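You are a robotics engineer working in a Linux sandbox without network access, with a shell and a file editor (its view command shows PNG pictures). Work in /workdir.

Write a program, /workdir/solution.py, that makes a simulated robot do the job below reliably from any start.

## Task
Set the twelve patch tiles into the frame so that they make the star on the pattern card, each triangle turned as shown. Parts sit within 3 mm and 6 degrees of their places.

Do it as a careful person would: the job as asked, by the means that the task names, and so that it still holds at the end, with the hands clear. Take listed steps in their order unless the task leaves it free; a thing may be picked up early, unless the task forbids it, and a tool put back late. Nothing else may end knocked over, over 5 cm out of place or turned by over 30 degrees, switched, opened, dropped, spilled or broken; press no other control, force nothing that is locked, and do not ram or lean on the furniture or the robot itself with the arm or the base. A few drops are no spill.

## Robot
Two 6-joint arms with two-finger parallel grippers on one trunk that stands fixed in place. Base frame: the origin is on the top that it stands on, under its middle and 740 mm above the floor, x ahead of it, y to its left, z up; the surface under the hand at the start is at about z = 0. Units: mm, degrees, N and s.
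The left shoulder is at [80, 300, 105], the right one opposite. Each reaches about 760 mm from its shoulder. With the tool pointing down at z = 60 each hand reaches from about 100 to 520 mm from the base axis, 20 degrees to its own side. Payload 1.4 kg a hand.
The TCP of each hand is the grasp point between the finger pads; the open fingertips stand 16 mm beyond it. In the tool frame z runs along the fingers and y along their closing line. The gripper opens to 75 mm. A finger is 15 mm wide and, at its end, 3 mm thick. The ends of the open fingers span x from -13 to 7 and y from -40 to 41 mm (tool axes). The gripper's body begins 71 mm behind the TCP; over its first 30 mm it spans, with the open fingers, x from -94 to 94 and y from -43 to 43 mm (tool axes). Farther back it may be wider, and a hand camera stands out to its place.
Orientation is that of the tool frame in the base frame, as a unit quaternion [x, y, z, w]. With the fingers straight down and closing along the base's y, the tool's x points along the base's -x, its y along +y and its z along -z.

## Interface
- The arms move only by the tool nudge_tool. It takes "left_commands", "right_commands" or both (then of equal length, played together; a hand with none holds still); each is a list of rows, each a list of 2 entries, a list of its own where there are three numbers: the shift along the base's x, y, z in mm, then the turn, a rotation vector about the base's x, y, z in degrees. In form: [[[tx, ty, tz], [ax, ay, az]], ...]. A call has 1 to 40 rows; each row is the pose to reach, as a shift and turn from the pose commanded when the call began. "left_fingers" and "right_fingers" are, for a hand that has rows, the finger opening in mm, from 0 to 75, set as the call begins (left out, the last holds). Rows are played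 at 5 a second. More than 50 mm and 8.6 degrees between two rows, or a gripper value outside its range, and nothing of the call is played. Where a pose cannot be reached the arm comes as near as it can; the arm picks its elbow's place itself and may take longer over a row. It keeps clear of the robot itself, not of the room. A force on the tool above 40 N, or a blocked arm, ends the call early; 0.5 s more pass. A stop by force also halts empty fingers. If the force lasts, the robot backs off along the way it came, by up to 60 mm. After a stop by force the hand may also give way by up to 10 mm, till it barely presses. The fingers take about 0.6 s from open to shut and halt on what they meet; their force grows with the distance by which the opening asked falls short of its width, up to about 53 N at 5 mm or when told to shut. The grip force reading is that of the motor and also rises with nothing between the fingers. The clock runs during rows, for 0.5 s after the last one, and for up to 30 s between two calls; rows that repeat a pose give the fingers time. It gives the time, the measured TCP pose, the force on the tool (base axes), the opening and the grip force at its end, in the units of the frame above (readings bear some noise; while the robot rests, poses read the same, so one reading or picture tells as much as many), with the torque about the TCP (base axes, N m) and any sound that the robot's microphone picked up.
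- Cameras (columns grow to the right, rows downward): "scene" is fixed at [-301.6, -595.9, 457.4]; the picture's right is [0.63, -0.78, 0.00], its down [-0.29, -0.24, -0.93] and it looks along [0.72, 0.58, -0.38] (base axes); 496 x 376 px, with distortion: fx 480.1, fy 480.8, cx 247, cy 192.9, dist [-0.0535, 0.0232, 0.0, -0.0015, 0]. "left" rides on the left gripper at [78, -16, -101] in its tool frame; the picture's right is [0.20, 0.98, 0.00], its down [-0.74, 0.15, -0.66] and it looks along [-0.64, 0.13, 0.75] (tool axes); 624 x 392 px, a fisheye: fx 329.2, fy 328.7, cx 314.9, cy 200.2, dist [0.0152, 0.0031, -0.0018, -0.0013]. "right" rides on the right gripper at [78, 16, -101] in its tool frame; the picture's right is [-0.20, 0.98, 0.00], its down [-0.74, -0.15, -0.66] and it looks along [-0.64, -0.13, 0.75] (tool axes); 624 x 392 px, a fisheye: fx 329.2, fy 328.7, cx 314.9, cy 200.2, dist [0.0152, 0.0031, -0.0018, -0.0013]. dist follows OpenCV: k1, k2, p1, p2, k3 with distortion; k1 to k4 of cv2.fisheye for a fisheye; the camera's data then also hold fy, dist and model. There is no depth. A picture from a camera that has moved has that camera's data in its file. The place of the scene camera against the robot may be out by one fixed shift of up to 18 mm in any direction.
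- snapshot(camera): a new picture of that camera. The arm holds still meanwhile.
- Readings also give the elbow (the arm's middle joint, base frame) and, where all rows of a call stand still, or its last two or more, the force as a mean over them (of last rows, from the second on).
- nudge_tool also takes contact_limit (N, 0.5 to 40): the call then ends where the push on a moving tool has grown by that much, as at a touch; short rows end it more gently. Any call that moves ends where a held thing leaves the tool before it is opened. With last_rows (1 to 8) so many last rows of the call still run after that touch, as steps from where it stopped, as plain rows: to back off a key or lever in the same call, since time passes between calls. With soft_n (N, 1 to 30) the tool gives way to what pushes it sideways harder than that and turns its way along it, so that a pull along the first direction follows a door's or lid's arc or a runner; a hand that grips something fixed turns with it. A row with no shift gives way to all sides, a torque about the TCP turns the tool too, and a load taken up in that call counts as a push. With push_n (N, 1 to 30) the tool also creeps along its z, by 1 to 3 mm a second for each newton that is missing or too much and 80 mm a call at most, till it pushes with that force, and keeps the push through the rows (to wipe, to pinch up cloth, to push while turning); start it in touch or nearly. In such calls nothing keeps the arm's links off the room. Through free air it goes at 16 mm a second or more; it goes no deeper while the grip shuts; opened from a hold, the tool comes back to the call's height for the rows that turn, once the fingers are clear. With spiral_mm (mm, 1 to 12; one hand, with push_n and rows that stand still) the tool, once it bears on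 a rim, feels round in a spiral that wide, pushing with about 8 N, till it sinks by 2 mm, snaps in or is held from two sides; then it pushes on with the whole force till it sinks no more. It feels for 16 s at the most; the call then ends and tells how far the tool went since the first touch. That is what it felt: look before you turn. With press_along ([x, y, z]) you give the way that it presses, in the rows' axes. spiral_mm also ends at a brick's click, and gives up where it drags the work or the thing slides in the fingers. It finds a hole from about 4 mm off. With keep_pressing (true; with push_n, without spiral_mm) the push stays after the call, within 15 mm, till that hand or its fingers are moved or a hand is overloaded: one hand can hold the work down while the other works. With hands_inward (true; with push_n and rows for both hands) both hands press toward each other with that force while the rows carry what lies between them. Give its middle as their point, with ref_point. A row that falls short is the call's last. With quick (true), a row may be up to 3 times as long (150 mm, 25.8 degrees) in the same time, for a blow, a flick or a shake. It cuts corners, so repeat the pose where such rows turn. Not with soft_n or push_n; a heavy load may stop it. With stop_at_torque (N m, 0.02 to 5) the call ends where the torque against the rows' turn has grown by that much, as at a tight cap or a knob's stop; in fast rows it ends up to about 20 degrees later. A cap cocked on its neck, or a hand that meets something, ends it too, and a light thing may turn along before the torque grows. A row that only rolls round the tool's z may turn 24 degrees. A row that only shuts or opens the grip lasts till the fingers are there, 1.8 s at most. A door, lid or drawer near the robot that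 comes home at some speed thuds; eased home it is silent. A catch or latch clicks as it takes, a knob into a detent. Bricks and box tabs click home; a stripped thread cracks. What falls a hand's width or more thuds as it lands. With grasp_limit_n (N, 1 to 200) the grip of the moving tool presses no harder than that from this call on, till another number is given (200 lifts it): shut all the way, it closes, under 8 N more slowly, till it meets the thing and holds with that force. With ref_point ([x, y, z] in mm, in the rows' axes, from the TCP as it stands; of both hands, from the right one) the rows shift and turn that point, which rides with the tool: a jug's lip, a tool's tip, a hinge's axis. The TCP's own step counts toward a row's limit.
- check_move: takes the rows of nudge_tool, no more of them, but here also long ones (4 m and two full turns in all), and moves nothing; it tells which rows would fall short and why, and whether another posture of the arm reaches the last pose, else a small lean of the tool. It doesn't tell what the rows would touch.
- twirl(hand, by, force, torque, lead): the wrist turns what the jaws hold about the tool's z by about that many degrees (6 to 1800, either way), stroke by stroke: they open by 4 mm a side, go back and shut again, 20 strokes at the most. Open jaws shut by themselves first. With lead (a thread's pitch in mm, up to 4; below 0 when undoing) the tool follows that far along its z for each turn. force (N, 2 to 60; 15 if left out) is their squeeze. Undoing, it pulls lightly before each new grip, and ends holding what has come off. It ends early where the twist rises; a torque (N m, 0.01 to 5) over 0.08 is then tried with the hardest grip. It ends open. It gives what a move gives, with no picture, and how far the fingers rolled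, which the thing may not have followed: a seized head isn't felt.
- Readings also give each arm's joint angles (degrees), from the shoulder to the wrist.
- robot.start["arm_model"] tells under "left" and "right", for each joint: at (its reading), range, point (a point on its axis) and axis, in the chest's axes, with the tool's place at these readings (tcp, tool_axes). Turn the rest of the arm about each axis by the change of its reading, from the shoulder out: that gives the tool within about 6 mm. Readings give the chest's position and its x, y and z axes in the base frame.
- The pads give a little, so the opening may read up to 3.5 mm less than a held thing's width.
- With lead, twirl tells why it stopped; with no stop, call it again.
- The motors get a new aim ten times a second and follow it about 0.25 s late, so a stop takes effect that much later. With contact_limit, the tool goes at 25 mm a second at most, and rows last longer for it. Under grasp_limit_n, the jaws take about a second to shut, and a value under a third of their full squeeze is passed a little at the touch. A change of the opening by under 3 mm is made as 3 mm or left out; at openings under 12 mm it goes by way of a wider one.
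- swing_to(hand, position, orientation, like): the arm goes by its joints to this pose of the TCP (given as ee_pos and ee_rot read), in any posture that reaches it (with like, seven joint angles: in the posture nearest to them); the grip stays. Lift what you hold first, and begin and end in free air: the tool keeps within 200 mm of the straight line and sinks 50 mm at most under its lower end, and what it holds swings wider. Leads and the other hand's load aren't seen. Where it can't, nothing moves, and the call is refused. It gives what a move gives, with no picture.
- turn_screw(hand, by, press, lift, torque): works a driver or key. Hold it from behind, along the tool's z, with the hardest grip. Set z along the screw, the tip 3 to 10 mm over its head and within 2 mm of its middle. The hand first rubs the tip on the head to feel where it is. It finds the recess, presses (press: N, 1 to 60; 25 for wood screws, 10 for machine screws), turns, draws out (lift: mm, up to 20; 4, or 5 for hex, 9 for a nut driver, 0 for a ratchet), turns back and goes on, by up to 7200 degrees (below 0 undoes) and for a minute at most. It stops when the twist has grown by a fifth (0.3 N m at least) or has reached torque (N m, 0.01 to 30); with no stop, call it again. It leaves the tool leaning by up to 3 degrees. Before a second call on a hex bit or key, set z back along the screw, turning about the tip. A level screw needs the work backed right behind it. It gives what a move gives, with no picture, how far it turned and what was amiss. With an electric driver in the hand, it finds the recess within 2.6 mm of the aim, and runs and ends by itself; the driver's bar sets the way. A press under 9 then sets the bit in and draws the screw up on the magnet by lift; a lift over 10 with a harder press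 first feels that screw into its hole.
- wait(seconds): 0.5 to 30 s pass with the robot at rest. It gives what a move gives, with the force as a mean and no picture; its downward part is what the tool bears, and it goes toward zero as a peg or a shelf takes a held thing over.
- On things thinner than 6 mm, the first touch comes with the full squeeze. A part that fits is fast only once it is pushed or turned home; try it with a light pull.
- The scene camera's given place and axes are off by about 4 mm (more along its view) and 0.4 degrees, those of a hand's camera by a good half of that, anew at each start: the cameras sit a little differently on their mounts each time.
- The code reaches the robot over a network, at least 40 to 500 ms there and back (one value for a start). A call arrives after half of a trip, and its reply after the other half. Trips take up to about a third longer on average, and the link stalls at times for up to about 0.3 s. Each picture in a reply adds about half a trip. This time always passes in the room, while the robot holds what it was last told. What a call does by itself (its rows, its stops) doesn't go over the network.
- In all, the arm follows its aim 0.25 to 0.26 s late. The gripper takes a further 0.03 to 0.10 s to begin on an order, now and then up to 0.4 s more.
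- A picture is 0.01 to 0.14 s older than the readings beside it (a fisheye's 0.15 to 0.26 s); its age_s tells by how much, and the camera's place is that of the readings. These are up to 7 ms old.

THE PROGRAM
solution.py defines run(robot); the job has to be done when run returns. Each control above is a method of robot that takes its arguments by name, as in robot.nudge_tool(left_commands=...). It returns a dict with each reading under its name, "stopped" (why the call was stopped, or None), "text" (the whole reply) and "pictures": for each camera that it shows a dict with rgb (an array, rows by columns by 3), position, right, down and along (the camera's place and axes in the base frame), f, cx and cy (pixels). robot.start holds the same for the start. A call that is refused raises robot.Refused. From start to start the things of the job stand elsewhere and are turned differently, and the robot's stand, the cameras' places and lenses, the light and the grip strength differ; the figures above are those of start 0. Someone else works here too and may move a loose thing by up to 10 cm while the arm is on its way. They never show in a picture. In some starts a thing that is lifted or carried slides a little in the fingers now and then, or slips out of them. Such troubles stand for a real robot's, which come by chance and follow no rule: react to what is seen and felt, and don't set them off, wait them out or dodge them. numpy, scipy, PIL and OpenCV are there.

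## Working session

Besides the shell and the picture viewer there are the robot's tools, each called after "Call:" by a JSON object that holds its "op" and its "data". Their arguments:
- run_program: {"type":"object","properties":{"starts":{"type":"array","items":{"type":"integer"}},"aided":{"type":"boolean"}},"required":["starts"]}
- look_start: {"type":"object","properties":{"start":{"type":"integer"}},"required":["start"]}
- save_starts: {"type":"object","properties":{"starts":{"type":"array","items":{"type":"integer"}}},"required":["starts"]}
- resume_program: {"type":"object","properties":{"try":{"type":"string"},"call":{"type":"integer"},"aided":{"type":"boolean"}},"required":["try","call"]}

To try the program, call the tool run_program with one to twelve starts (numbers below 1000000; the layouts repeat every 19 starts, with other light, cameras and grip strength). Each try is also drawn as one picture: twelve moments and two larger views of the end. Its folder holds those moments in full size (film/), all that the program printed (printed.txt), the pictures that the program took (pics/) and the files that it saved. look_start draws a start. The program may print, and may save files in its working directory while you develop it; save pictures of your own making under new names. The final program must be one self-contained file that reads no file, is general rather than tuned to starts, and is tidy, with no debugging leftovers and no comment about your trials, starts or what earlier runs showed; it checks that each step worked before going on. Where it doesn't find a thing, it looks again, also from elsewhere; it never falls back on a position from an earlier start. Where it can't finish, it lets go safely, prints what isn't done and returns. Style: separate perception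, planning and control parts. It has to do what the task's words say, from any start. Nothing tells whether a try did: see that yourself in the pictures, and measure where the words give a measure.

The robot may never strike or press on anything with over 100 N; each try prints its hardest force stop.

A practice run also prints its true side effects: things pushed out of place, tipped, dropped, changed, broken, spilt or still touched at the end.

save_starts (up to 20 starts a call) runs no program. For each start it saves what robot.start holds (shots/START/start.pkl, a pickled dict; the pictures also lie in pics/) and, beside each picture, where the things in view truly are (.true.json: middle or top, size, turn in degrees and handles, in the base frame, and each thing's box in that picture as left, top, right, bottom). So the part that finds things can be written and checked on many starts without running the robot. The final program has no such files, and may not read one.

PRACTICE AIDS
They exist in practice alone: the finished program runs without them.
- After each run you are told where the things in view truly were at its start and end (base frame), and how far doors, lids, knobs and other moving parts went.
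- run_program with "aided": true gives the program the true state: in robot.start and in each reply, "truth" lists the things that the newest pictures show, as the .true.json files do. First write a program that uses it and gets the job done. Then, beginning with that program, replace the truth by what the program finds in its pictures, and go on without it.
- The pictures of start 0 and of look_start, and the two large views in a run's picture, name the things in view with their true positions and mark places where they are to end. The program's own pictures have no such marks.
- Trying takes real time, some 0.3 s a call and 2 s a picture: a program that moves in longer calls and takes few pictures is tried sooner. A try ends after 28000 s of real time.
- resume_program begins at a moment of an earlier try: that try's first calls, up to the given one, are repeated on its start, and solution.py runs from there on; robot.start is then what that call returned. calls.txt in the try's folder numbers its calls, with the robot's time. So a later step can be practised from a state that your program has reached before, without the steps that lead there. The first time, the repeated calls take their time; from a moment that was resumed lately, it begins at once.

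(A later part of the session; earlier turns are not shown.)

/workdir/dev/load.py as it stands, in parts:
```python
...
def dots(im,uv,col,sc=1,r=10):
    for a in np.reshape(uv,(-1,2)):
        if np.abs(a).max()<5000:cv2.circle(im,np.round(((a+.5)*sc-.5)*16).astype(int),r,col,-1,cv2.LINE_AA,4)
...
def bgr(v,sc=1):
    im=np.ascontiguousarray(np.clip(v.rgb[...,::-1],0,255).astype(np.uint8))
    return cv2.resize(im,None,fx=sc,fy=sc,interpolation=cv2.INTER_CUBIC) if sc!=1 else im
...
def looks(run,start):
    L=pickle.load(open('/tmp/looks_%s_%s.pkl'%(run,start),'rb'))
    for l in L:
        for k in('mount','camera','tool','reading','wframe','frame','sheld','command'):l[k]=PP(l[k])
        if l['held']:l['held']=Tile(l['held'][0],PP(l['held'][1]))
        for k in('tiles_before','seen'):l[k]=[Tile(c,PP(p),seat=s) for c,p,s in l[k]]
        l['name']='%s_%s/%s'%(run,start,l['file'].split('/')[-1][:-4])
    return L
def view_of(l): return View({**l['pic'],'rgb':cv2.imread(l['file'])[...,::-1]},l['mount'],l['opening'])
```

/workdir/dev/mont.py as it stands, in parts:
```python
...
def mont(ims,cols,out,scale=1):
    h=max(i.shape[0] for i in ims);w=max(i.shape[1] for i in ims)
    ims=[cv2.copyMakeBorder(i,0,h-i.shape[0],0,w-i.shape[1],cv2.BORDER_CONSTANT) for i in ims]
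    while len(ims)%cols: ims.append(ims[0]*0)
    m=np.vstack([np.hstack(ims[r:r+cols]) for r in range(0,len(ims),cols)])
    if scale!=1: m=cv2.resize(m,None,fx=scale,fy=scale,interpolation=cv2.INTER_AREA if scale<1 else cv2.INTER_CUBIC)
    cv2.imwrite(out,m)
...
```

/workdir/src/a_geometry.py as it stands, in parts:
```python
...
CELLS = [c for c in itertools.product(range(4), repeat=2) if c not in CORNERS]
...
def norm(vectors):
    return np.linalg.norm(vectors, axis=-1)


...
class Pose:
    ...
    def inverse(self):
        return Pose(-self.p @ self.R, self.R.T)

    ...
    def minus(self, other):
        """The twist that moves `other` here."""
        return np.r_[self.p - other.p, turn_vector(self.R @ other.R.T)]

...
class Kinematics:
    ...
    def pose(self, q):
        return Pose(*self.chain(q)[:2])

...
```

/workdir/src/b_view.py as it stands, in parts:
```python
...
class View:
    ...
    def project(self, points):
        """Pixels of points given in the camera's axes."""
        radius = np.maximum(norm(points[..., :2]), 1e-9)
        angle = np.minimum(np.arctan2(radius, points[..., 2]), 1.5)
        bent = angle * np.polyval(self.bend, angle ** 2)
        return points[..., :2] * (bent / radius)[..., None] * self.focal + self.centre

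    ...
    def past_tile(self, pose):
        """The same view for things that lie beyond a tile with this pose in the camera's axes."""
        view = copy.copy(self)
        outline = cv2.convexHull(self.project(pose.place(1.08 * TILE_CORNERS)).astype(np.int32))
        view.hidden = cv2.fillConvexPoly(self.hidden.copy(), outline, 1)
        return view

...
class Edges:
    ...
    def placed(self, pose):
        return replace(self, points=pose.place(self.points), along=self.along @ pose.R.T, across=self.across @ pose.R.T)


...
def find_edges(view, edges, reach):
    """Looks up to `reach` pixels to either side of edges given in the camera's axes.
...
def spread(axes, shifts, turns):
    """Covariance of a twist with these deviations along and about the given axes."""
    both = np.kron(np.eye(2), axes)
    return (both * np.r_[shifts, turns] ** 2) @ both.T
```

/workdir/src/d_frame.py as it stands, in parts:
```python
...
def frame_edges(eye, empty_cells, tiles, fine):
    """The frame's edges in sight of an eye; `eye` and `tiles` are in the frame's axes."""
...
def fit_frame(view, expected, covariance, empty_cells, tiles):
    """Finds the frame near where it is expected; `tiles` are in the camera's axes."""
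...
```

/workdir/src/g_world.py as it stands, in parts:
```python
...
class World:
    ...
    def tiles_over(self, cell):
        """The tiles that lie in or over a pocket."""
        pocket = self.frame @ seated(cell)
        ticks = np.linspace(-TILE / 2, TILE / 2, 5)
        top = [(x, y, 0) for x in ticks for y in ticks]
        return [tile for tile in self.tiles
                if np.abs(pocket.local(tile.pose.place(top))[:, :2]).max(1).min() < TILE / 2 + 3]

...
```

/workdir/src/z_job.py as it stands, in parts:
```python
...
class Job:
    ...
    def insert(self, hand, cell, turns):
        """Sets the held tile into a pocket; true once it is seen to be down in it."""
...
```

```bash
cd /workdir; cat dev/mont.py; python3 - <<'EOF'
import cv2,numpy as np
d='runs/008_start3/pics/'
ims=[cv2.imread(d+'%d_right.png'%i) for i in (240,242,245,248,251,255)]
im=np.vstack([np.hstack(ims[:2]),np.hstack(ims[2:4]),np.hstack(ims[4:])])
cv2.imwrite('/tmp/m.png',im)
EOF
```

```text
import sys,cv2,numpy as np
def mont(ims,cols,out,scale=1):
    h=max(i.shape[0] for i in ims);w=max(i.shape[1] for i in ims)
    ims=[cv2.copyMakeBorder(i,0,h-i.shape[0],0,w-i.shape[1],cv2.BORDER_CONSTANT) for i in ims]
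    while len(ims)%cols: ims.append(ims[0]*0)
    m=np.vstack([np.hstack(ims[r:r+cols]) for r in range(0,len(ims),cols)])
    if scale!=1: m=cv2.resize(m,None,fx=scale,fy=scale,interpolation=cv2.INTER_AREA if scale<1 else cv2.INTER_CUBIC)
    cv2.imwrite(out,m)
if __name__=='__main__':
    ims=[]
    for f in sys.argv[3:]:
        i=cv2.imread(f);cv2.putText(i,f.split('/')[-1],(5,15),0,.5,(0,255,0),1);ims.append(i)
    mont(ims,int(sys.argv[2]),sys.argv[1])
```

View /tmp/m.png

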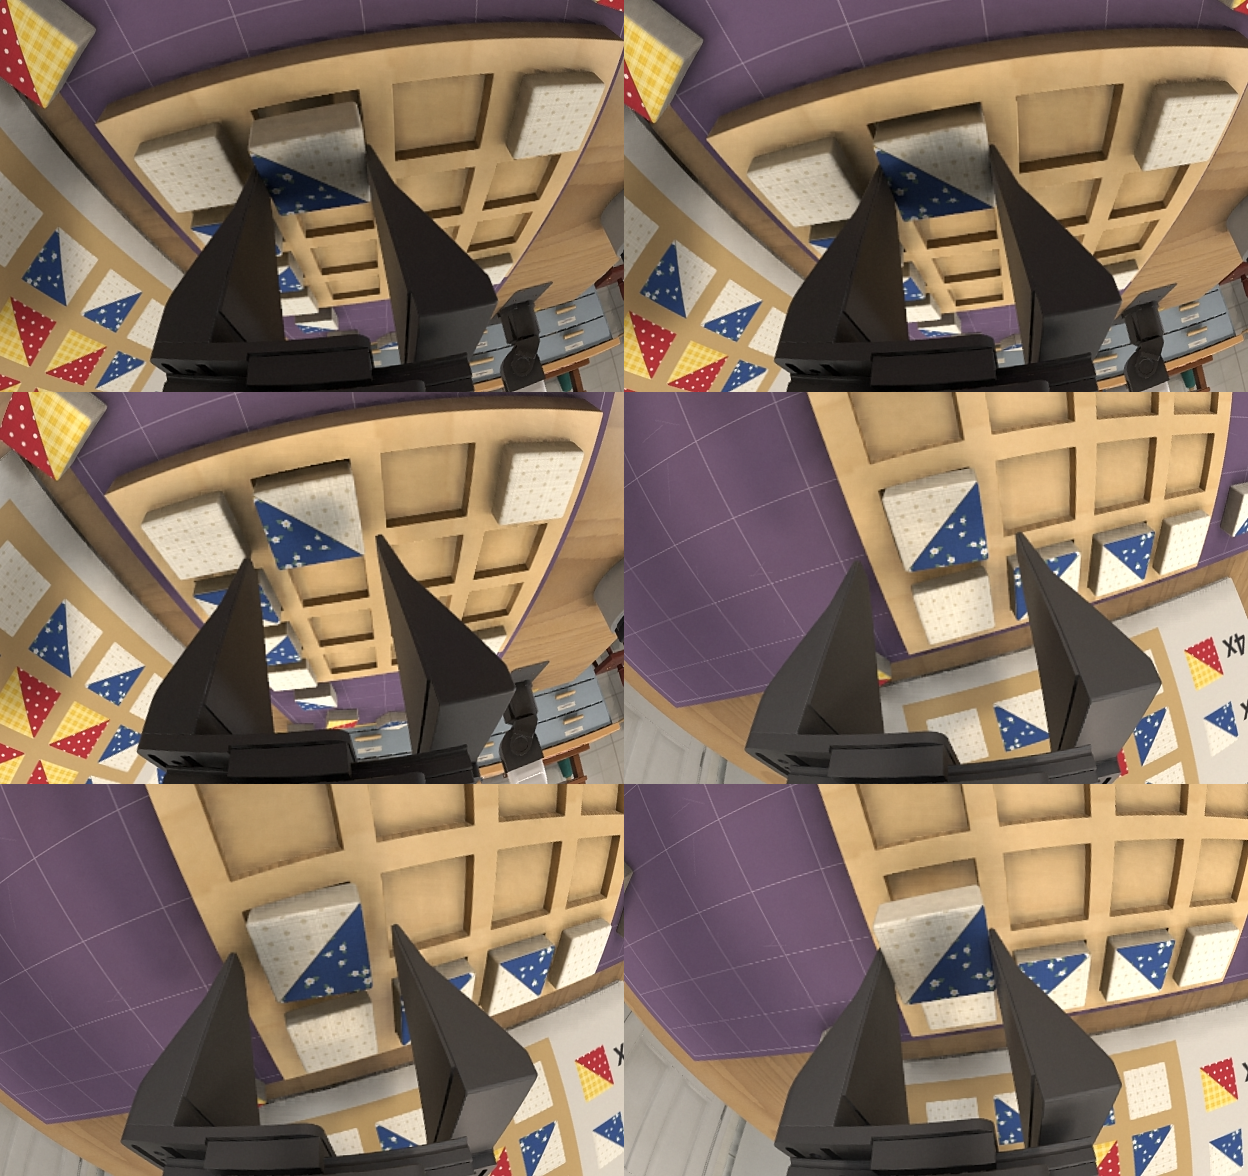

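```bash
cd /workdir; awk '$1>=462 && $1<=487' /tmp/trace_8_6.txt | cut -c1-200; echo;  awk '$1>=512 && $1<=526' /tmp/trace_8_6.txt | cut -c1-200; echo; awk '$1>=574 && $1<=586' /tmp/trace_8_6.txt | cut -c1-200; echo; awk '$1>=596 && $1<=612' /tmp/trace_8_7.txt | cut -c1-200; echo;  awk '$1>=630 && $1<=640' /tmp/trace_8_7.txt | cut -c1-200; echo; awk '$1>=895 && $1<=909' /tmp/trace_8_7.txt | cut -c1-200; echo;  awk '$1>=496 && $1<=517' /tmp/trace_8_8.txt | cut -c1-200
```

```text
 463     look r 516_right [ 323.2 -109.3   46.9] frame False 138/238 seen 2 known 11 open 5 held[-2.8  0.4  5.3] rel[-1.5  2.6  6.1  2.7  0.3  0.8] F [-1.7 -0.1 18.1]
 465     look r 518_right [ 323.6 -110.1   74.6] frame True 293/300 s0.4 seen 4 known 11 open 4 held[-3.   0.2  5.6] rel[-1.1  1.8 33.3 -0.5  0.3  0.1] F [-1.6 -2.7 -0.5]
 467     look r 521_right [ 324.6 -110.8   54.1] frame False 161/261 seen 2 known 11 open 4 held[-3.   0.2  5.6] rel[ 0.1  1.  12.8  0.3 -0.2 -0.3] F [-0.7 -0.2  0.4]
 469     look r 523_right [ 325.  -111.7   74.1] frame True 288/297 s2.0 seen 4 known 11 open 4 held[-2.9  0.2  5.6] rel[ 0.1  0.4 32.8 -0.4  0.2  0.2] F [-1.2  0.9 -0.6]
 471     look r 525_right [ 325.9 -112.7   56.3] frame False 165/265 0/34 seen 3 known 11 open 4 held[-3.   0.2  5.5] rel[ 1.1 -0.6 15.1 -0.2 -0.   0.2] F [1.  1.5 0.7]
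 473     look r 527_right [ 325.3 -113.    72.9] frame True 286/297 s1.2 seen 3 known 11 open 4 held[-3.1  0.1  5.8] rel[ 0.6 -0.7 31.5  0.2 -0.2  0.2] F [2.  1.4 0.3]
 475     look r 529_right [ 322.8 -110.7   55. ] frame False 167/265 seen 2 known 11 open 4 held[-3.1  0.2  5.7] rel[-1.8  1.6 13.6  0.4 -0.3 -0.3] F [ 0.6 -0.3  0.1]
 477     look r 531_right [ 324.7 -111.5   76.5] frame True 292/300 s0.5 seen 4 known 11 open 4 held[-3.2  0.2  5.9] rel[-0.1  0.9 35.  -0.2  0.1 -0.2] F [-2.2 -0.6 -1. ]
 477   line_up False
 477   insert False
 477   put_back
 482     look r 536_right [ 427.5 -379.7   71.9] frame False 0/0 seen 1 known 12 open 4  F [ 0.8 -0.2 -1.3]
 482 MOVE right red [324.4 -49.5  34.3] yaw -178 tilt 0.8 None -> (2, 1) 2 pitch 0
 485     look r 539_right [325.2 -50.2  77.2] frame True 182/189 s1.0 seen 6 known 12 open 3  F [ 0.6 -0.4  0.4]
 485   pick False
 485 MOVE right blue [ 432.5 -379.3   27.6] yaw -84 tilt 0.9 None -> (2, 0) 0 pitch 10

 513     look r 568_right [ 318.2 -109.1   75. ] frame True 80/85 s1.2 seen 4 known 11 open 3 held[-4.3  0.3  7.6] rel[-1.3 -0.2 31.8 -0.   0.2 -0.3] F [ 1.3  0.5 -1.1]
 515     look r 570_right [ 319.8 -108.5   56.7] frame False 68/82 seen 3 known 11 open 3 held[-4.3  0.3  7.5] rel[ 0.3  0.4 13.6  0.1  0.1  0.1] F [-0.7  0.7 -0.1]
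 517     look r 572_right [ 319.7 -109.2   75.9] frame True 79/85 s0.9 seen 4 known 11 open 3 held[-4.4  0.3  7.7] rel[ 0.4 -0.4 32.6 -0.1  0.1 -0. ] F [ 0.2  0.9 -1.4]
 519     look r 574_right [ 318.6 -109.    57.3] frame False 68/83 seen 3 known 11 open 3 held[-4.3  0.3  7.6] rel[-0.8 -0.1 14.1  0.2 -0.4  0. ] F [ 0.8 -0.9  0.6]
 521     look r 576_right [ 319.6 -110.    77.9] frame True 78/81 s0.6 seen 6 known 11 open 3 held[-4.4  0.3  7.6] rel[ 0.2 -1.2 34.7 -0.2 -0.3 -0.1] F [-1.6 -0.3 -1.2]
 521   line_up False
 521   insert False
 521   put_back
 526     look r 581_right [ 430.2 -381.8   71.7] frame False 0/0 seen 1 known 12 open 3  F [-0.4 -0.4 -0.4]
 526 MOVE right blue [ 431.7 -382.8   27.5] yaw -84 tilt 0.6 None -> (2, 0) 0 pitch 18

 575     look r 632_right [ 318.2 -108.2   78.5] frame False 63/74 seen 4 known 11 open 3 held[-3.5  0.2  9.8] rel[ 0.   0.5 34.  -0.3  0.1  0. ] F [-1.5 -0.2 -0.6]
 577     look r 634_right [ 318.2 -109.    79.1] frame False 61/71 seen 4 known 11 open 3 held[-3.5  0.3  9.8] rel[ 0.  -0.2 34.7  0.1 -0.1 -0.1] F [0.3 1.3 1.7]
 579     look r 636_right [ 318.4 -108.4   79.7] frame False 64/71 seen 4 known 11 open 3 held[-3.5  0.3  9.8] rel[ 0.3  0.4 35.3  0.  -0.2 -0.1] F [-0.9 -1.7 -1.4]
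 581     look r 638_right [ 317.7 -109.3   78.4] frame False 65/79 seen 4 known 11 open 3 held[-3.5  0.3  9.8] rel[-0.5 -0.5 34.  -0.1  0.1 -0.1] F [0.8 1.1 0.3]
 581   line_up False
 581   insert False
 581   put_back
 586     look r 643_right [ 434.  -378.5   74.2] frame False 0/0 seen 1 known 12 open 3  F [-0.4  0.2 -1.7]
 586 MOVE right blue [ 173.  -395.1   26.7] yaw -30 tilt 0.7 None -> (2, 0) 0 pitch 15

 596     look r 650_right [388.1  12.1  48.8] frame False 68/83 seen 3 known 11 open 6 held[-2.5  0.2  9.3] rel[-2.6  2.5  4.6  2.1  0.5  0.5] F [-0.1 -0.3 12.1]
 598     look r 652_right [390.7  10.8  77.4] frame False 69/82 seen 4 known 11 open 6 held[-2.6  0.3  9.7] rel[ 0.1  1.3 32.7  0.3 -0.1  0.7] F [-2.  -1.8 -1.8]
 600     look r 654_right [390.4   9.6  78.2] frame False 67/86 seen 4 known 11 open 6 held[-2.2  0.3  9.1] rel[-0.2 -0.6 33.9  0.   0.4  0.2] F [4.2 2.8 0.6]
 602     look r 656_right [391.3  10.1  79.6] frame False 66/75 seen 4 known 11 open 6 held[-2.2  0.3  9.1] rel[ 0.7 -0.1 35.3 -0.6  0.2 -0.1] F [-1.3 -0.8 -1. ]
 604     look r 658_right [390.1   9.5  78.5] frame False 65/82 seen 4 known 11 open 6 held[-2.8  0.2  9.8] rel[-0.3  0.  33.7  0.2 -0.1 -0.5] F [2.3 2.4 0.1]
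 606     look r 660_right [390.3   9.   80.3] frame False 66/75 seen 4 known 11 open 6 held[-2.3  0.3  9.1] rel[-0.3 -1.2 36.  -0.2 -0.  -0.1] F [-1.2 -1.3 -0.7]
 608     look r 662_right [390.9  10.4  78.7] frame False 65/75 seen 4 known 11 open 6 held[-2.6  0.3  9.5] rel[ 0.5  0.7 34.1 -0.1 -0.3  0.1] F [2.6 2.2 1. ]
 610     look r 664_right [390.6  10.3  79.6] frame False 70/79 seen 4 known 11 open 6 held[-2.4  0.4  9.3] rel[-0.   0.4 35.2  0.4  0.1  0.1] F [ 0.   0.2 -0.6]
 610   line_up False
 610   insert False
 610   put_back

 630     look r 685_right [391.8   7.6  77.7] frame True 71/78 s1.2 seen 4 known 11 open 6 held[-2.7  0.5  9.6] rel[ 1.3 -1.4 33.8 -0.6 -0.4  0.1] F [1.9 0.8 0.4]
 632     look r 687_right [390.7   9.8  56.8] frame False 68/82 seen 4 known 11 open 6 held[-3.2  0.4 10.2] rel[ 0.2  1.6 12.6 -0.3 -0.1  0.3] F [0.3 1.1 0.8]
 634     look r 689_right [389.    8.7  76.6] frame True 71/77 s1.9 seen 4 known 11 open 6 held[-3.   0.3  9.9] rel[-1.6  0.6 32.6  0.4 -0.  -0.1] F [1.9 1.8 0. ]
 636     look r 691_right [390.6   8.2  57.1] frame False 68/82 seen 3 known 11 open 6 held[-3.4  0.3 10.5] rel[-0.1  0.6 12.7  0.   0.1 -0.2] F [-1.1 -0.5 -0.3]
 638     look r 693_right [391.2   8.5  77.6] frame False 68/76 seen 4 known 11 open 6 held[-3.3  0.3 10.3] rel[ 0.5  0.6 33.4  0.2  0.  -0.2] F [-0.7 -0.3 -1.4]
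 640     look r 695_right [391.1   8.4  79.9] frame False 68/75 seen 4 known 11 open 6 held[-3.3  0.3 10.4] rel[ 0.4  0.6 35.6  0.1 -0.4  0.2] F [ 2.5  0.9 -0.8]
 640   line_up False
 640   insert False
 640   put_back

 895   pick True
 897     look l 959_left [210.6 -44.2  80.1] frame False 69/71 seen 6 known 11 open 1 held[-2.9  0.2  9. ] rel[-0.9 -1.7 35.5 -0.8 -0.   0.1] F [-0.6  2.7 -1. ]
 899     look l 961_left [211.4 -42.4  79.8] frame False 66/69 seen 6 known 11 open 1 held[-2.8  0.1  8.9] rel[-0.1  0.5 35.3  0.4 -0.1  0.1] F [-1.6  2.9 -0.3]
 901     look l 963_left [211.1 -42.1  78.5] frame True 71/78 s0.9 seen 6 known 11 open 1 held[-2.7  0.1  8.8] rel[-0.3  0.8 34.   0.5 -0.  -0.1] F [ 0.5 -0.1  0.9]
 903     look l 965_left [211.4 -42.5  55.5] frame False 52/68 seen 7 known 11 open 1 held[-2.3 -0.2  7.9] rel[-0.4  0.8 11.9 -0.3  0.3 -0.1] F [-0.6 -2.3  1.1]
 905     look l 967_left [212.5 -44.4  78.5] frame False 62/68 seen 6 known 11 open 1 held[-2.6  0.   8.5] rel[ 0.9 -1.5 34.3  0.   0.  -0. ] F [-0.9  2.2 -1.3]
 907     look l 969_left [211.9 -43.   77.8] frame False 58/69 seen 6 known 11 open 1 held[-2.5 -0.1  8.4] rel[ 0.3  0.1 33.7  0.2 -0.1 -0. ] F [ 1.  -1.8  0.4]
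 909     look l 971_left [211.2 -42.6  79. ] frame False 65/69 seen 6 known 11 open 1 held[-2.6 -0.1  8.5] rel[-0.3  0.3 34.9  0.2 -0.  -0. ] F [ 0.2  0.1 -0.8]
 909   line_up False
 909   insert False
 909   put_back

 496     look l 546_left [441.9 370.8  33. ] frame True 100/122 s1.2 seen 1 known 12 open 3  F [ 2.  -0.3  1.8]
 497     shut 42.8
 498   pick True
 500     look l 550_left [320.1  79.4  76.8] frame True 232/235 s1.1 seen 4 known 11 open 3 held[-3.1 -0.2  5.3] rel[-1.9 -0.6 35.3 -0.4  0.1 -0.2] F [ 0.3 -0.5 -0.5]
 502     look l 552_left [322.1  79.4  54.7] frame True 205/208 s1.3 seen 2 known 11 open 3 held[-3.  -0.3  5.2] rel[-0.1 -0.5 13.3 -0.3 -0.1  0.2] F [-1.3 -0.2  1.3]
 504     look l 554_left [324.6  78.1  48.5] frame True 208/211 s2.3 seen 2 known 11 open 3 held[-3.1 -0.2  5.3] rel[ 2.7 -1.8  7.  -1.  -1.1  0.3] F [-1.   0.9 18. ]
 506     look l 556_left [322.1  79.6  73.4] frame True 230/232 s2.0 seen 3 known 11 open 3 held[-3.2 -0.1  5.4] rel[ 0.3 -0.3 31.8  0.2  0.1  0. ] F [ 1.5 -2.7  0.6]
 508     look l 558_left [321.1  80.   54.2] frame True 206/206 s0.6 seen 2 known 11 open 3 held[-3.  -0.2  5.2] rel[-0.8  0.4 12.8  0.2  0.1 -0.1] F [0.2 0.9 1.2]
 510     look l 560_left [324.2  77.9  48.1] frame True 206/210 s2.5 seen 2 known 11 open 3 held[-3.1 -0.1  5.2] rel[ 2.  -2.3  6.7 -1.6 -1.1 -0.1] F [-0.7  0.  17.7]
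 512     look l 562_left [322.7  80.5  74.4] frame True 229/231 s2.0 seen 3 known 11 open 3 held[-3.3 -0.1  5.4] rel[ 0.6  0.3 32.7 -0.6  0.1  0.1] F [0.8 0.5 0.9]
 513   line_up False
 513   insert False
 516     look l 566_left [323.3  80.9  73.1] frame True 245/264 s1.0 seen 2 known 12 open 2  F [-1.1  1.3 -0.3]
 516 MOVE left red [258.8 328.2  26. ] yaw -80 tilt 0.7 None -> (1, 2) 0 pitch 0
```

```bash
cd /workdir; cat src/b_view.py; cat dev/t23.py | head -40
```

```text
# =============================================================================
# Perception: pictures and edge fitting
# =============================================================================

# Outline of the two open fingers in the left tool's axes; the right hand is its mirror image.
FINGER_OUTLINES = (
    (-1, [(9, -39, 10), (4.5, -37.5, 14), (-48, -37.5, -51), (-16, -52, -72), (4.5, -62, -62),
          (5.5, -61.5, -53), (13, -43, -17)]),
    (1, [(5.5, 39, 18.5), (-4, 37.5, 16), (-45, 37.5, -37), (14, 54, -73), (14, 53.5, -55), (8, 45, -18.5)]),
)
BODY_ROW = 0.83         # below this share of its height a hand picture shows the gripper's body

# Colour differences that rise across the different kinds of edge.
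BRIGHTER = np.array([1, 1, 1]) / 3
BLUER = np.array([-1.0, 0, 1])
REDDER = np.array([1.0, -1, 0])
YELLOWER = np.array([0, 1.0, -1])


def sample(image, pixels):
    """Bilinear values of an image at pixel positions of any shape."""
    flat = pixels.reshape(-1, 2).astype(np.float32)
    grid = np.resize(flat, (len(flat) // 1024 + 1, 1024, 2))
    values = cv2.remap(image, grid, None, cv2.INTER_LINEAR, borderMode=cv2.BORDER_REPLICATE)
    channels = image.shape[2:]
    return values.reshape((-1,) + channels)[:len(flat)].reshape(pixels.shape[:-1] + channels)


class View:
    """A picture of a hand's fisheye camera, and which of its pixels the gripper hides."""

    def __init__(self, picture, mount, opening):
        self.rgb = picture["rgb"].astype(np.float32)
        self.focal = np.array([picture["f"], picture["fy"]])
        self.centre = np.array([picture["cx"], picture["cy"]])
        self.bend = np.r_[np.array(picture["dist"])[::-1], 1.0]
        self.size = np.array(self.rgb.shape[1::-1])
        self.mount, self.opening = mount, opening
        self.hidden = self._gripper_mask()

    def _gripper_mask(self):
        mask = np.zeros(self.rgb.shape[:2], np.uint8)
        mirror = np.array([1, -np.sign(self.mount.p[1]), 1])
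        steps = np.linspace(0, 1, 6)[:, None, None]
        for side, outline in FINGER_OUTLINES:
            corners = (np.array(outline) - side * Y * (75 - self.opening) / 2) * mirror
            points = (corners + steps * (np.roll(corners, -1, 0) - corners)).swapaxes(0, 1)
            cv2.fillPoly(mask, [self.project(self.mount.local(points.reshape(-1, 3))).astype(np.int32)], 1)
        columns = (self.size[0] * np.array([0.15, 0.85])).astype(int)
        mask[int(BODY_ROW * self.size[1]):, columns[0]:columns[1]] = 1
        mask = cv2.dilate(mask, cv2.getStructuringElement(cv2.MORPH_ELLIPSE, (11, 11)))
        mask[:2] = mask[-2:] = mask[:, :2] = mask[:, -2:] = 1
        return mask

    def project(self, points):
        """Pixels of points given in the camera's axes."""
        radius = np.maximum(norm(points[..., :2]), 1e-9)
        angle = np.minimum(np.arctan2(radius, points[..., 2]), 1.5)
        bent = angle * np.polyval(self.bend, angle ** 2)
        return points[..., :2] * (bent / radius)[..., None] * self.focal + self.centre

    def rays(self, pixels):
        """Unit rays of pixels, in the camera's axes."""
        flat = (np.asarray(pixels, float) - self.centre) / self.focal
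        angle = bent = np.maximum(norm(flat), 1e-9)
        for _ in range(4):
            angle = bent / np.polyval(self.bend, angle ** 2)
        return np.concatenate([flat * (np.sin(angle) / bent)[..., None], np.cos(angle)[..., None]], -1)

    def shows(self, pixels):
        return sample(self.hidden, pixels) == 0

    def unmasked(self):
        """The same view for things that lie before the fingers."""
        view = copy.copy(self)
        view.hidden = np.pad(np.zeros_like(self.hidden)[2:-2, 2:-2], 2, constant_values=1)
        return view

    def past_tile(self, pose):
        """The same view for things that lie beyond a tile with this pose in the camera's axes."""
        view = copy.copy(self)
        outline = cv2.convexHull(self.project(pose.place(1.08 * TILE_CORNERS)).astype(np.int32))
        view.hidden = cv2.fillConvexPoly(self.hidden.copy(), outline, 1)
        return view

    def colours(self, points):
        """The colours at points given in the camera's axes, and which of them are in sight."""
        pixels = self.project(points)
        return sample(self.rgb, pixels), self.shows(pixels) & (points[..., 2] > 0)


class Map:
    """A square of a plane as a view shows it, seen squarely; `plane` is in the camera's axes."""

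    def __init__(self, view, plane, half, step):
        self.plane, self.step = plane, step
        ticks = np.arange(-half, half + step / 2, step)
        self.points = np.stack(np.meshgrid(ticks, ticks, [0.0], indexing="ij"), -1)[:, :, 0]
        seen = plane.place(self.points)
        self.rgb, self.shown = view.colours(seen)
        self.shown &= np.abs(unit(seen) @ plane.R[:, 2]) > 0.4

    def window(self, half, yaw):
        """The points of a filter's window, in the axes of a thing with this yaw."""
        ticks = np.arange(-round(half / self.step), round(half / self.step) + 1) * self.step
        return np.stack(np.meshgrid(ticks, ticks, [0.0], indexing="ij"), -1)[:, :, 0] @ turn(yaw * Z)

    def match(self, values, kernel):
        return cv2.filter2D((values * self.shown).astype(np.float32), -1, kernel.astype(np.float32),
                            borderType=cv2.BORDER_CONSTANT)

    def peaks(self, scores, yaws, floor, apart):
        """Poses at which the scores, one layer a yaw, are highest; the best comes first."""
        best, poses = np.max(scores, 0), []
        while best.max() > floor:
            at = np.unravel_index(best.argmax(), best.shape)
            yaw = yaws[np.argmax([layer[at] for layer in scores])]
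            poses.append(self.plane @ Pose.level(self.points[at], yaw))
            best[norm(self.points - self.points[at]) < apart] = floor
        return poses


@dataclass
class Edges:
    """Points on a thing's edges, in its own axes."""
    points: np.ndarray
    along: np.ndarray       # the edge's direction
    across: np.ndarray      # the way in which `rise` is expected
    rise: np.ndarray        # the colour difference that rises across the edge
    weight: np.ndarray
    level: np.ndarray       # what that difference has to reach, as a share of the brightness

    @staticmethod
    def line(middle, along, half, count, across, rise, weight=1.0, level=-np.inf):
        points = middle + np.linspace(-half, half, count)[:, None] * along
        return Edges(points, *(np.array([value] * count) for value in (along, across, rise, weight, level)))

    @staticmethod
    def join(parts):
        return Edges(*(np.concatenate(values) for values in zip(*(vars(p).values() for p in parts))))

    def where(self, chosen):
        return Edges(*(values[chosen] for values in vars(self).values()))

    def placed(self, pose):
        return replace(self, points=pose.place(self.points), along=self.along @ pose.R.T, across=self.across @ pose.R.T)


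def behind_tiles(points, eye, tiles):
    """Which points a tile hides from the eye."""
    hidden = np.zeros(len(points), bool)
    half = np.array([TILE, TILE, TILE_HEIGHT]) / 2 + 0.8
    for tile in tiles:
        start = tile.local(eye) + Z * TILE_HEIGHT / 2
        way = tile.local(points) + Z * TILE_HEIGHT / 2 - start
        way[np.abs(way) < 1e-9] = 1e-9
        ends = np.stack([(-half - start) / way, (half - start) / way])
        enter, leave = ends.min(0).max(1), ends.max(0).min(1)
        hidden |= (enter < leave) & (enter < 1 - 6 / norm(way))
    return hidden


def find_edges(view, edges, reach):
    """Looks up to `reach` pixels to either side of edges given in the camera's axes.

    Returns the pixel found for each point, the normal in the picture, whether the
    point is in sight and whether an edge was found there.
    """
    pixels = view.project(edges.points)
    along = unit(view.project(edges.points + 0.5 * edges.along) - pixels)
    normal = np.stack([-along[:, 1], along[:, 0]], 1)
    normal *= np.sign(((view.project(edges.points + 0.5 * edges.across) - pixels) * normal).sum(1))[:, None]
    stride = 0.5 if reach < 10 else 1.0
    steps = np.arange(-reach - 1.5, reach + 1.51, stride)
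    line = pixels[:, None] + steps[:, None] * normal[:, None]
    colours = sum(sample(view.rgb, line + k * along[:, None]) for k in (-1.5, 0, 1.5)) / 3
    value, light, shown = (colours * edges.rise[:, None]).sum(2), colours.mean(2) + 15, view.shows(line)
    slope = (value[:, 3:] - value[:, :-3]) * (shown[:, 3:] & shown[:, :-3]) / light.mean(1, keepdims=True)
    offsets = (steps[3:] + steps[:-3]) / 2
    beyond = np.minimum(np.searchsorted(steps, offsets[1:-1] + 2.5), len(steps) - 1)
    reached = (value / light)[:, beyond] > edges.level[:, None]
    peak = (slope[:, 1:-1] >= slope[:, :-2]) & (slope[:, 1:-1] > slope[:, 2:]) & reached
    score = slope[:, 1:-1] * peak * np.exp(-0.5 * (offsets[1:-1] / reach) ** 2)
    best, rows = score.argmax(1) + 1, np.arange(len(pixels))
    before, top, after = slope[rows, best - 1], slope[rows, best], slope[rows, best + 1]
    offset = offsets[best] + stride * np.clip((after - before) / np.maximum(2 * (2 * top - before - after), 1e-6), -1, 1)
    in_sight = view.shows(pixels)
    return pixels + offset[:, None] * normal, normal, in_sight, in_sight & (score.max(1) > 0.03)


@dataclass
class Fit:
    """A thing's pose in the camera's axes, as its edges tell it."""
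    pose: Pose
    information: np.ndarray     # of the edges alone, about a twist of the pose
    matched: int                # edge points that lie where the pose puts them
    in_sight: int

    @property
    def share(self):
        return self.matched / max(self.in_sight, 1)

    @property
    def covariance(self):
        return np.linalg.inv(self.information + 1e-6 * np.eye(6)) + np.diag([0.1] * 3 + [0.04] * 3) ** 2


def fit_edges(view, model, start, prior, covariance, reaches):
    """Fits a pose, in the camera's axes, to the picture, searching ever more narrowly.

    `model(pose, reach)` gives the edges to look for; `prior` and `covariance` tell
    where the thing is expected.
    """
    pose, stiffness = start, np.linalg.inv(covariance)
    for reach in reaches:
        edges = model(pose, reach)
        target, normal, in_sight, found = find_edges(view, edges.placed(pose), reach)
        points, target, normal = edges.points[found], target[found], normal[found]
        if len(points) < 10:
            return Fit(pose, np.zeros((6, 6)), 0, in_sight.sum())
        for scale in reach * np.array([0.6, 0.4, 0.25, 0.25]):
            at = pose.place(points)
            pixels = view.project(at)
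            miss = ((pixels - target) * normal).sum(1)
            slope = np.stack([((view.project(at + 0.1 * axis) - pixels) * normal).sum(1) / 0.1 for axis in (X, Y, Z)], 1)
            J = np.hstack([slope, np.radians(np.cross(at - pose.p, slope))])
            weight = edges.weight[found] / (1 + (miss / scale) ** 2) / (1.5 * scale) ** 2
            information = (J.T * weight) @ J
            pull = (J.T * weight) @ miss + stiffness @ pose.minus(prior)
            pose = pose.moved(-np.linalg.solve(information + stiffness, pull))
    return Fit(pose, information, (np.abs(miss) < 1.0).sum(), in_sight.sum())


def spread(axes, shifts, turns):
    """Covariance of a twist with these deviations along and about the given axes."""
    both = np.kron(np.eye(2), axes)
    return (both * np.r_[shifts, turns] ** 2) @ both.T


import sys;sys.path.insert(0,'/workdir/dev')
from load import *
H=pickle.load(open('/tmp/heldref.pkl','rb'));rng=np.random.default_rng(0)
for slip in(0,1):
 for s in(0,3):
  E={c:[] for c in COLOURS};bad=[]
  for l in looks(7,s):
    if l['held']:
        ref=l['mount']@Pose(*H[l['name']][:2]);g=ref.moved(slip*rng.normal(size=6)*[4,.3,4,.3,6,.3]+rng.normal(size=6)*[1,.3,1,.3,1,.3])
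        p=find_held_tile(view_of(l),Tile(l["held"].colour,g),True)
        if p is None:bad.append(l['name'])
        else:
            E[l['held'].colour].append((l['mount']@p).minus(ref))
            if norm(E[l['held'].colour][-1][:3])>2:print('   ',l['name'],E[l['held'].colour][-1])
  print(s,'none',bad)
  for c in COLOURS:e=np.array(E[c]);print('  ',c,len(e),'mean',e.mean(0),'sd',e.std(0))
```

```bash
cd /workdir; cat > dev/vf.py <<'EOF'
"""vf.py RUN/START/PIC ... : draws the frame fit"""
import sys;sys.path.insert(0,'/workdir/dev')
from load import *
class W(World):
    frame=None
def refit(l):
    v=view_of(l);cam=l['camera'];w=W(None);w.frame=l['wframe'];w.tiles=l['tiles_before']
    if l['held']:v=v.past_tile(cam.inverse()@(l['sheld'] or l['tool']@l['held'].pose))
    ex=cam.inverse()@w.frame;empty=[c for c in CELLS if not w.tiles_over(c)];T=[cam.inverse()@t.pose for t in w.tiles]
    f=fit_frame(v,ex,spread(ex.R,(4,4,1.5),(.5,.5,1.5)),empty,T)
    b=f.pose.inverse();e=frame_edges(b.p,empty,[b@t for t in T],True).placed(f.pose)
    return v,f,e,ex
if __name__=='__main__':
  ims=[];C={}
  for a in sys.argv[1:]:
    r,s,n=a.split('/');L=C.setdefault((r,s),None) or looks(r,s);C[r,s]=L
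    l=[l for l in L if int(l['name'].split('/')[1].split('_')[0])==int(n)][0]
    v,f,e,ex=refit(l);im=bgr(v,1.5);t,nrm,ins,found=find_edges(v,e,2);px=v.project(e.points);ok=found&(np.abs(((px-t)*nrm).sum(1))<1)
    dots(im,px[ins&~ok],(0,0,255),1.5,20);dots(im,px[ins&ok],(0,255,0),1.5,20)
    print(a,f.matched,f.in_sight,f.pose.minus(ex),np.sqrt(np.diag(f.covariance)));cv2.putText(im,a,(5,20),0,.6,(0,255,0),2);ims.append(im)
  mont(ims,2,'/tmp/m.png')
EOF
export OMP_NUM_THREADS=1; python3 dev/vf.py 8/6/521 8/6/634 8/7/654 8/7/965
```

```text
8/6/521 160 260 [ 0.13  4.56  4.44 -0.07 -0.31  0.19] [0.16 0.17 0.14 0.1  0.08 0.07]
8/6/634 61 71 [-0.05  1.59  1.   -0.28 -0.18  0.34] [0.16 0.3  0.37 0.33 0.17 0.14]
8/7/654 68 86 [ 0.97  0.52  0.79 -0.14  0.09 -0.08] [0.14 0.14 0.23 0.17 0.12 0.09]
8/7/965 52 68 [ 0.2  -0.04 -0.64 -0.08  0.05 -0.13] [0.28 0.44 0.78 0.39 0.2  0.13]
```

View /tmp/m.png

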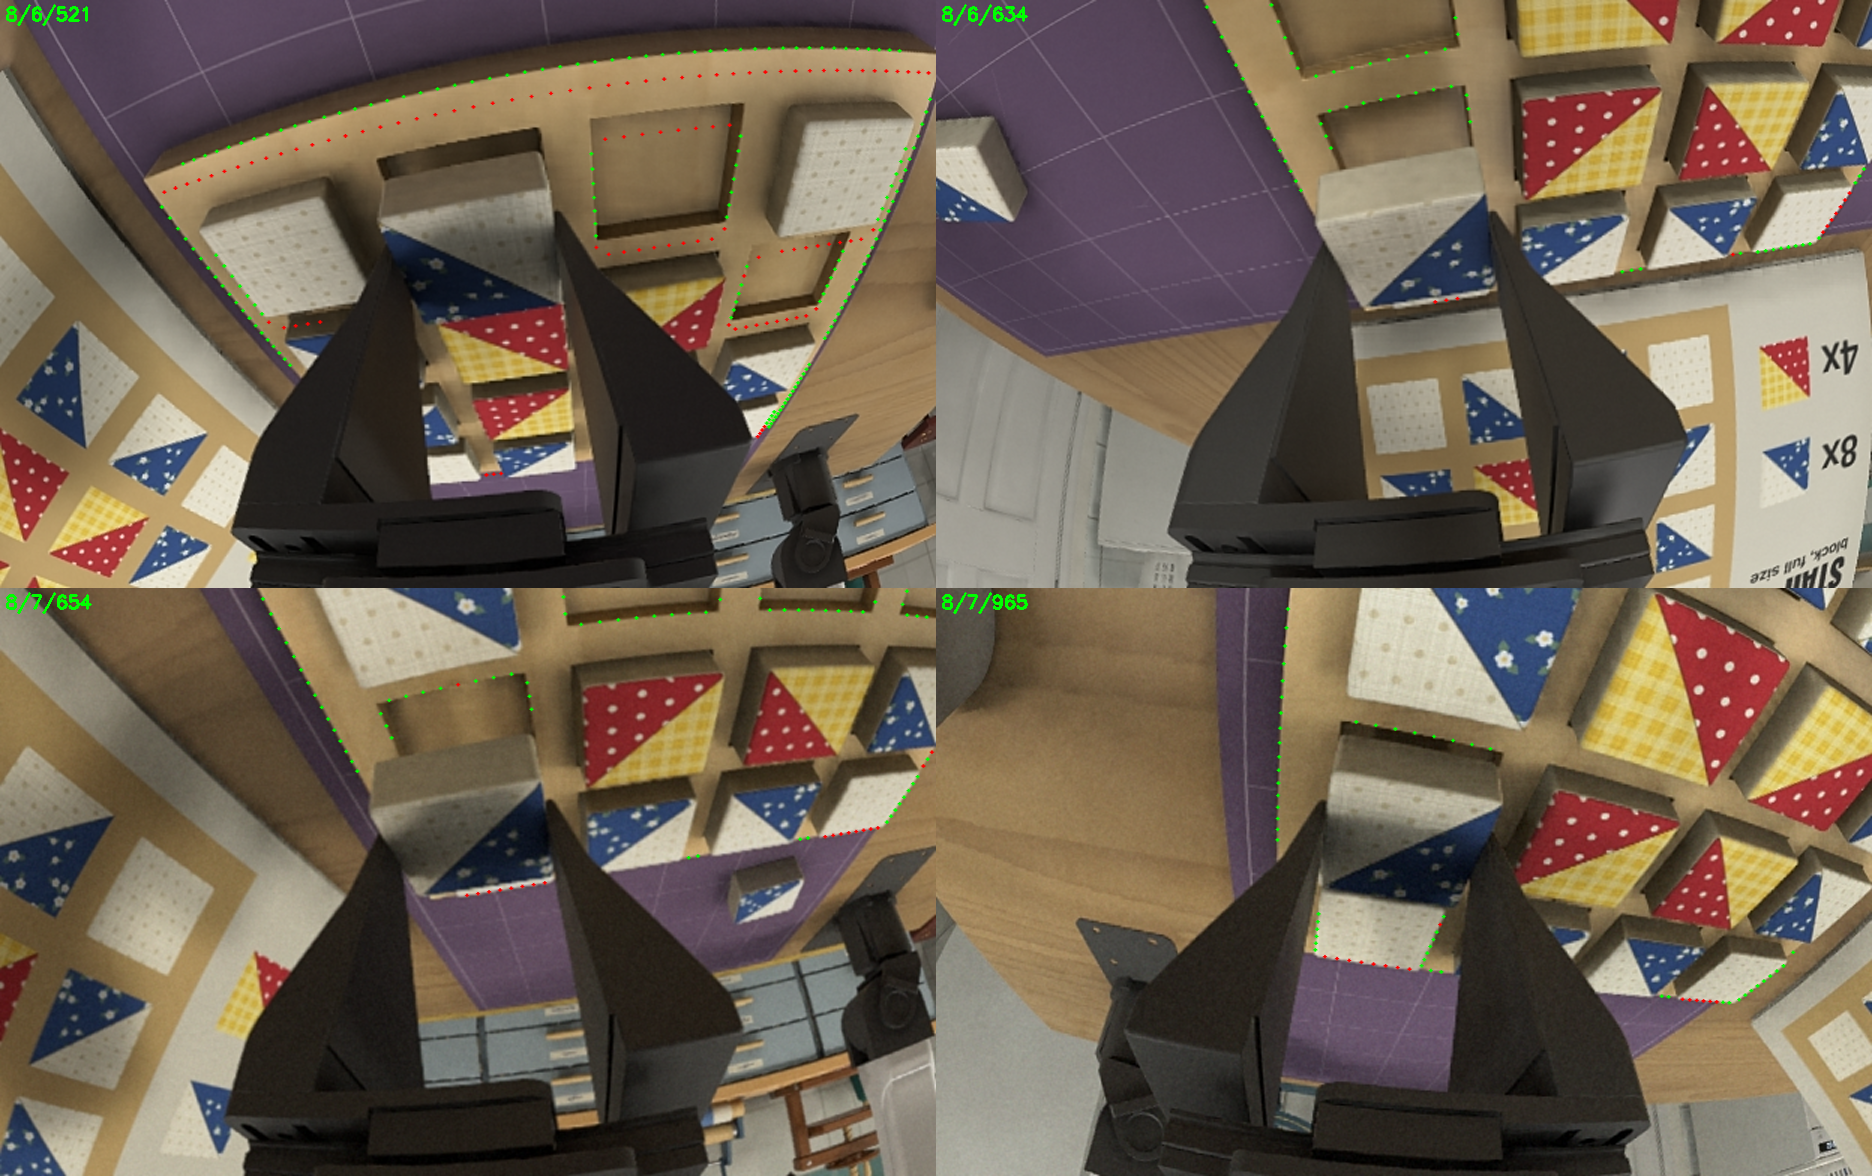

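```bash
cd /workdir; awk '$1>=162 && $1<=181' /tmp/trace_8_6.txt | cut -c1-200; echo; awk '$1>=198 && $1<=201' /tmp/trace_8_6.txt | cut -c1-200; awk '$1>=241 && $1<=252' /tmp/trace_8_6.txt | cut -c1-200;echo; awk '$1>=273 && $1<=282' /tmp/trace_8_6.txt | cut -c1-200; echo;  awk '$1>=205 && $1<=220' /tmp/trace_8_7.txt | cut -c1-200; ls shots; cat dev/t24.py
```

```text
 162     look l 197_left [325.2  78.2  72.5] frame True 443/482 s1.1 seen 1 known 12 open 10  F [-1.   0.3 -2.5]
 162 MOVE left red [459.5 300.7  25.1] yaw -67 tilt 13.6 None -> (2, 2) 3 pitch 18
 165     look l 200_left [466.4 297.   79.7] frame False 0/0 seen 1 known 12 open 10  F [-5.9  0.1 -1.6]
 165   sight_tile False
 165   pick False
 165 MOVE left red [459.5 300.7  25.1] yaw -67 tilt 13.6 None -> (2, 2) 3 pitch 25
 168     look l 203_left [462.3 297.2  79.7] frame False 0/0 seen 1 known 12 open 10  F [-0.2  0.4 -0.7]
 168   sight_tile False
 168   pick False
 168 MOVE left red [459.5 300.7  25.1] yaw -67 tilt 13.6 None -> (2, 2) 3 pitch 25
 171     look l 207_left [470.  309.8  78.9] frame True 398/487 s1.3 seen 1 known 12 open 10  F [ 2.1 -0.5  1.2]
 173     look l 209_left [454.3 310.2  33.4] frame True 342/400 s0.9 seen 1 known 12 open 10  F [ 3.   0.6 -0.1]
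 173   sight_tile False
 174     shut 42.8
 175   pick True
 177     look l 213_left [322.1  23.1  75.1] frame True 315/337 s1.5 seen 2 known 11 open 10 held[-2.1  0.3 11.7] rel[-1.1  4.3 29.   0.8  0.4 -0.5] F [ 2.1 -2.   0.1]
 179     look l 215_left [324.5  19.8  58.6] frame True 259/304 s2.1 seen 2 known 11 open 10 held[-2.1  0.3 11.5] rel[ 1.4  1.1 12.8 -0.1 -0.3  0.4] F [-2.8  2.5 -0.5]
 181     look l 218_left [323.1  14.8  52.5] frame True 248/287 s1.9 seen 2 known 11 open 10 held[-2.3  0.3 11.5] rel[ 0.  -3.8  6.9 -1.9  0.1 -0. ] F [ 2.1  2.4 11.4]

 198     look l 236_left [462.1 308.8  72.8] frame True 417/512 s1.6 seen 1 known 12 open 10  F [-4.   1.3 -0.9]
 198 MOVE left red [459.9 304.   24.3] yaw -68 tilt 12.4 None -> (2, 2) 3 pitch 10
 201     look l 239_left [465.1 301.8  79.1] frame False 0/0 seen 1 known 12 open 10  F [1.7 1.3 0.6]
 201   sight_tile False
 201   pick False
 201 MOVE left blue [382.9 353.5  26.4] yaw -101 tilt 1.3 None -> (1, 3) 2 pitch 0
 241     look l 282_left [264.  -46.7  74. ] frame True 337/361 s1.0 seen 4 known 12 open 8  F [-1.   1.7 -2.2]
 241 MOVE left red [459.9 304.   24.3] yaw -68 tilt 12.4 None -> (1, 2) 0 pitch 25
 244     look l 286_left [468.  312.4  79.2] frame True 313/377 s1.1 seen 1 known 12 open 8  F [4.5 1.1 1.6]
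 246     look l 288_left [458.  315.2  32.4] frame True 227/261 s0.8 seen 0 known 12 open 8  F [ 3.7  0.1 -0.3]
 246   sight_tile False
 247     shut 43.2
 248   pick True
 250     look l 292_left [251.4   9.8  75.8] frame True 271/292 s1.3 seen 2 known 11 open 8 held[-5.5  0.1 10.3] rel[-2.7 -1.  32.4  0.6  0.3 -0.1] F [ 0.7 -2.2  1.2]
 252     look l 294_left [253.3  11.7  56.7] frame True 227/261 s1.9 seen 2 known 11 open 8 held[-5.4  0.1 10.2] rel[-1.   0.6 13.4  0.4 -0.3 -0. ] F [-1.3  1.3 -0.7]

 273     look l 317_left [461.4 316.4  73.9] frame True 327/383 s1.5 seen 1 known 12 open 8  F [-2.6  0.  -1.3]
 273 MOVE left red [461.4 309.   24.6] yaw -67 tilt 11.8 None -> (1, 2) 0 pitch 15
 277     look l 321_left [472.6 309.6  79.4] frame False 66/66 seen 1 known 12 open 8  F [-2.8 -1.1 -0.4]
 279     look l 323_left [460.4 311.2  31.8] frame False 16/16 seen 1 known 12 open 8  F [ 0.8 -0.1  0.2]
 280     shut 43.2
 281   pick True

 205     look l 240_left [326.9  73.2  70.9] frame True 299/320 s1.3 seen 3 known 12 open 11  F [-0.4  0.1 -0.7]
 205 MOVE left red [455.  301.3  26.5] yaw -54 tilt 15.9 None -> (2, 2) 3 pitch 18
 208     look l 243_left [465.  297.2  80.1] frame False 0/0 seen 0 known 12 open 11  F [ 1.9 -0.3  1.4]
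 208   sight_tile False
 208   pick False
 208 MOVE left red [455.  301.3  26.5] yaw -54 tilt 15.9 None -> (2, 2) 3 pitch 25
 211     look l 246_left [460.8 296.8  77.9] frame False 0/0 seen 1 known 12 open 11  F [3.9 0.2 1. ]
 213     look l 248_left [451.5 295.7  36.3] frame False 0/0 seen 1 known 12 open 11  F [4.2 0.8 0.3]
 214     shut 42.8
 215   pick True
 217     look l 253_left [321.8  16.2  78.1] frame True 260/264 s1.3 seen 2 known 11 open 11 held[-3.2 -0.2 12.3] rel[-1.4  0.8 31.6  0.6  0.9 -0.2] F [-2.5  2.6 -0.9]
 219     look l 255_left [324.3  15.3  59.3] frame True 271/284 s1.4 seen 1 known 11 open 11 held[-3.1 -0.2 12.2] rel[ 1.3 -0.2 13.  -0.  -0.2  0.4] F [-0.9  2.6  0. ]
0
1
10
11
12
13
14
15
16
17
18
2
3
4
5
6
7
8
9
"""lying tiles: fits against seated truth and print references"""
import sys;sys.path.insert(0,'/workdir/dev')
from load import *
s=int(sys.argv[1]);H=pickle.load(open('/tmp/heldref.pkl','rb'));S={}
for k,n,p,d in pickle.load(open('/tmp/seated.pkl','rb')):
    if k[0]==s:S.setdefault(n,[]).append((k[3],Pose(*p)))
R={}
for n,kind,col,p,c in pickle.load(open('/tmp/ref_7_%d.pkl'%s,'rb')):
    if kind!='held' and c>.9:R.setdefault(n,[]).append((kind,col,Pose(*p)))
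E={};miss=0;tot=0;found=0;Zs=[]
for l in looks(7,s)[3::2]:
    v=view_of(l);cam=l['camera']
    if l['held']:v=v.past_tile(Pose(*H[l['name']][:2]))
    T=find_tiles(v,cam,l['wframe'])
    if l['held']:T=[t for t in T if norm(t.pose.p-l['tool'].p)>25]
    found+=len(T)
    for kind,col,p in R.get(l['name'],[]):
        p=cam@p;m=[t for t in T if t.colour==col and norm(t.pose.p-p.p)<25];tot+=1
        if not m:miss+=1;continue
        d=m[0].pose.minus(p);E.setdefault((kind,col),[]).append(np.r_[norm(m[0].pose.p-cam.p)-norm(p.p-cam.p),d[2:]])
        if norm(d[:3])>2.5:print('  ',l['name'],kind,col,d,'dist %.0f'%m[0].distance)
    if l['frame']:
        for t in T:
            loc=l['frame'].inverse()@t.pose
            if over_frame(l['frame'],t.pose.p) and t.distance>230:Zs.append((t.distance,loc.p[2]-28.3,loc.tilt))
print('start',s,'missed',miss,'of',tot,'found',found)
for k,e in E.items():e=np.array(e);print(k,len(e),'ray,z,turn median',np.median(e,0),'sd',e.std(0))
Zs=np.array(Zs);print('far on frame',len(Zs),'z',np.percentile(Zs[:,1],[0,2,10,50,90,98,100]),'tilt',np.percentile(Zs[:,2],[50,90,98,100]))
```

```bash
cd /workdir; d=runs/008_start6/pics; python3 dev/mont.py /tmp/m.png 3 $d/200_left.png $d/203_left.png $d/209_left.png $d/239_left.png $d/288_left.png runs/008_start7/pics/243_left.png; export OMP_NUM_THREADS=1; python3 - <<'EOF'
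import sys;sys.path.insert(0,'dev')
from load import *
for s,ns in ((6,(200,203,207,209,239,286,288,321,323)),(7,(243,246,248))):
  for l in looks(8,s):
    if int(l['name'].split('/')[1].split('_')[0]) in ns:
        print(l['name'],[(t.colour,t.pose.p,round(t.pose.yaw),round(t.pose.tilt)) for t in l['seen']],'before',[(t.pose.p,round(t.pose.yaw),round(t.pose.tilt)) for t in l['tiles_before'] if norm(t.pose.p-l['tool'].p)<70])
EOF
grep -l . shots/6/*.json | head -3
```

```text
8_6/200_left [('blue', array([382.38, 354.04,  25.92]), -101, 1)] before [(array([459.46, 300.68,  25.12]), -67, 14)]
8_6/203_left [('blue', array([383.  , 354.08,  26.97]), -101, 1)] before [(array([459.46, 300.68,  25.12]), -67, 14)]
8_6/207_left [('red', array([456.6 , 304.31,  25.2 ]), -68, 14)] before [(array([459.46, 300.68,  25.12]), -67, 14)]
8_6/209_left [('red', array([335.83, 285.74,  26.55]), 94, 0)] before [(array([456.6 , 304.31,  25.2 ]), -68, 14)]
8_6/239_left [('blue', array([382.89, 353.46,  26.42]), -101, 1)] before [(array([459.94, 304.03,  24.33]), -68, 12)]
8_6/286_left [('red', array([459.7 , 306.23,  24.76]), -68, 12)] before [(array([459.94, 304.03,  24.33]), -68, 12)]
8_6/288_left [] before [(array([459.7 , 306.23,  24.76]), -68, 12)]
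8_6/321_left [('red', array([460.65, 309.81,  23.28]), -66, 14)] before [(array([461.39, 309.  ,  24.57]), -67, 12)]
8_6/323_left [('red', array([459.61, 309.8 ,  23.78]), -66, 13)] before [(array([460.65, 309.81,  23.28]), -66, 14)]
8_7/243_left [] before [(array([455.02, 301.29,  26.45]), -54, 16)]
8_7/246_left [('red', array([455.81, 300.59,  25.77]), -54, 16)] before [(array([455.02, 301.29,  26.45]), -54, 16)]
8_7/248_left [('red', array([455.57, 300.34,  26.04]), -54, 16)] before [(array([455.81, 300.59,  25.77]), -54, 16)]grep: shots/6/*.json: No such file or directory
```

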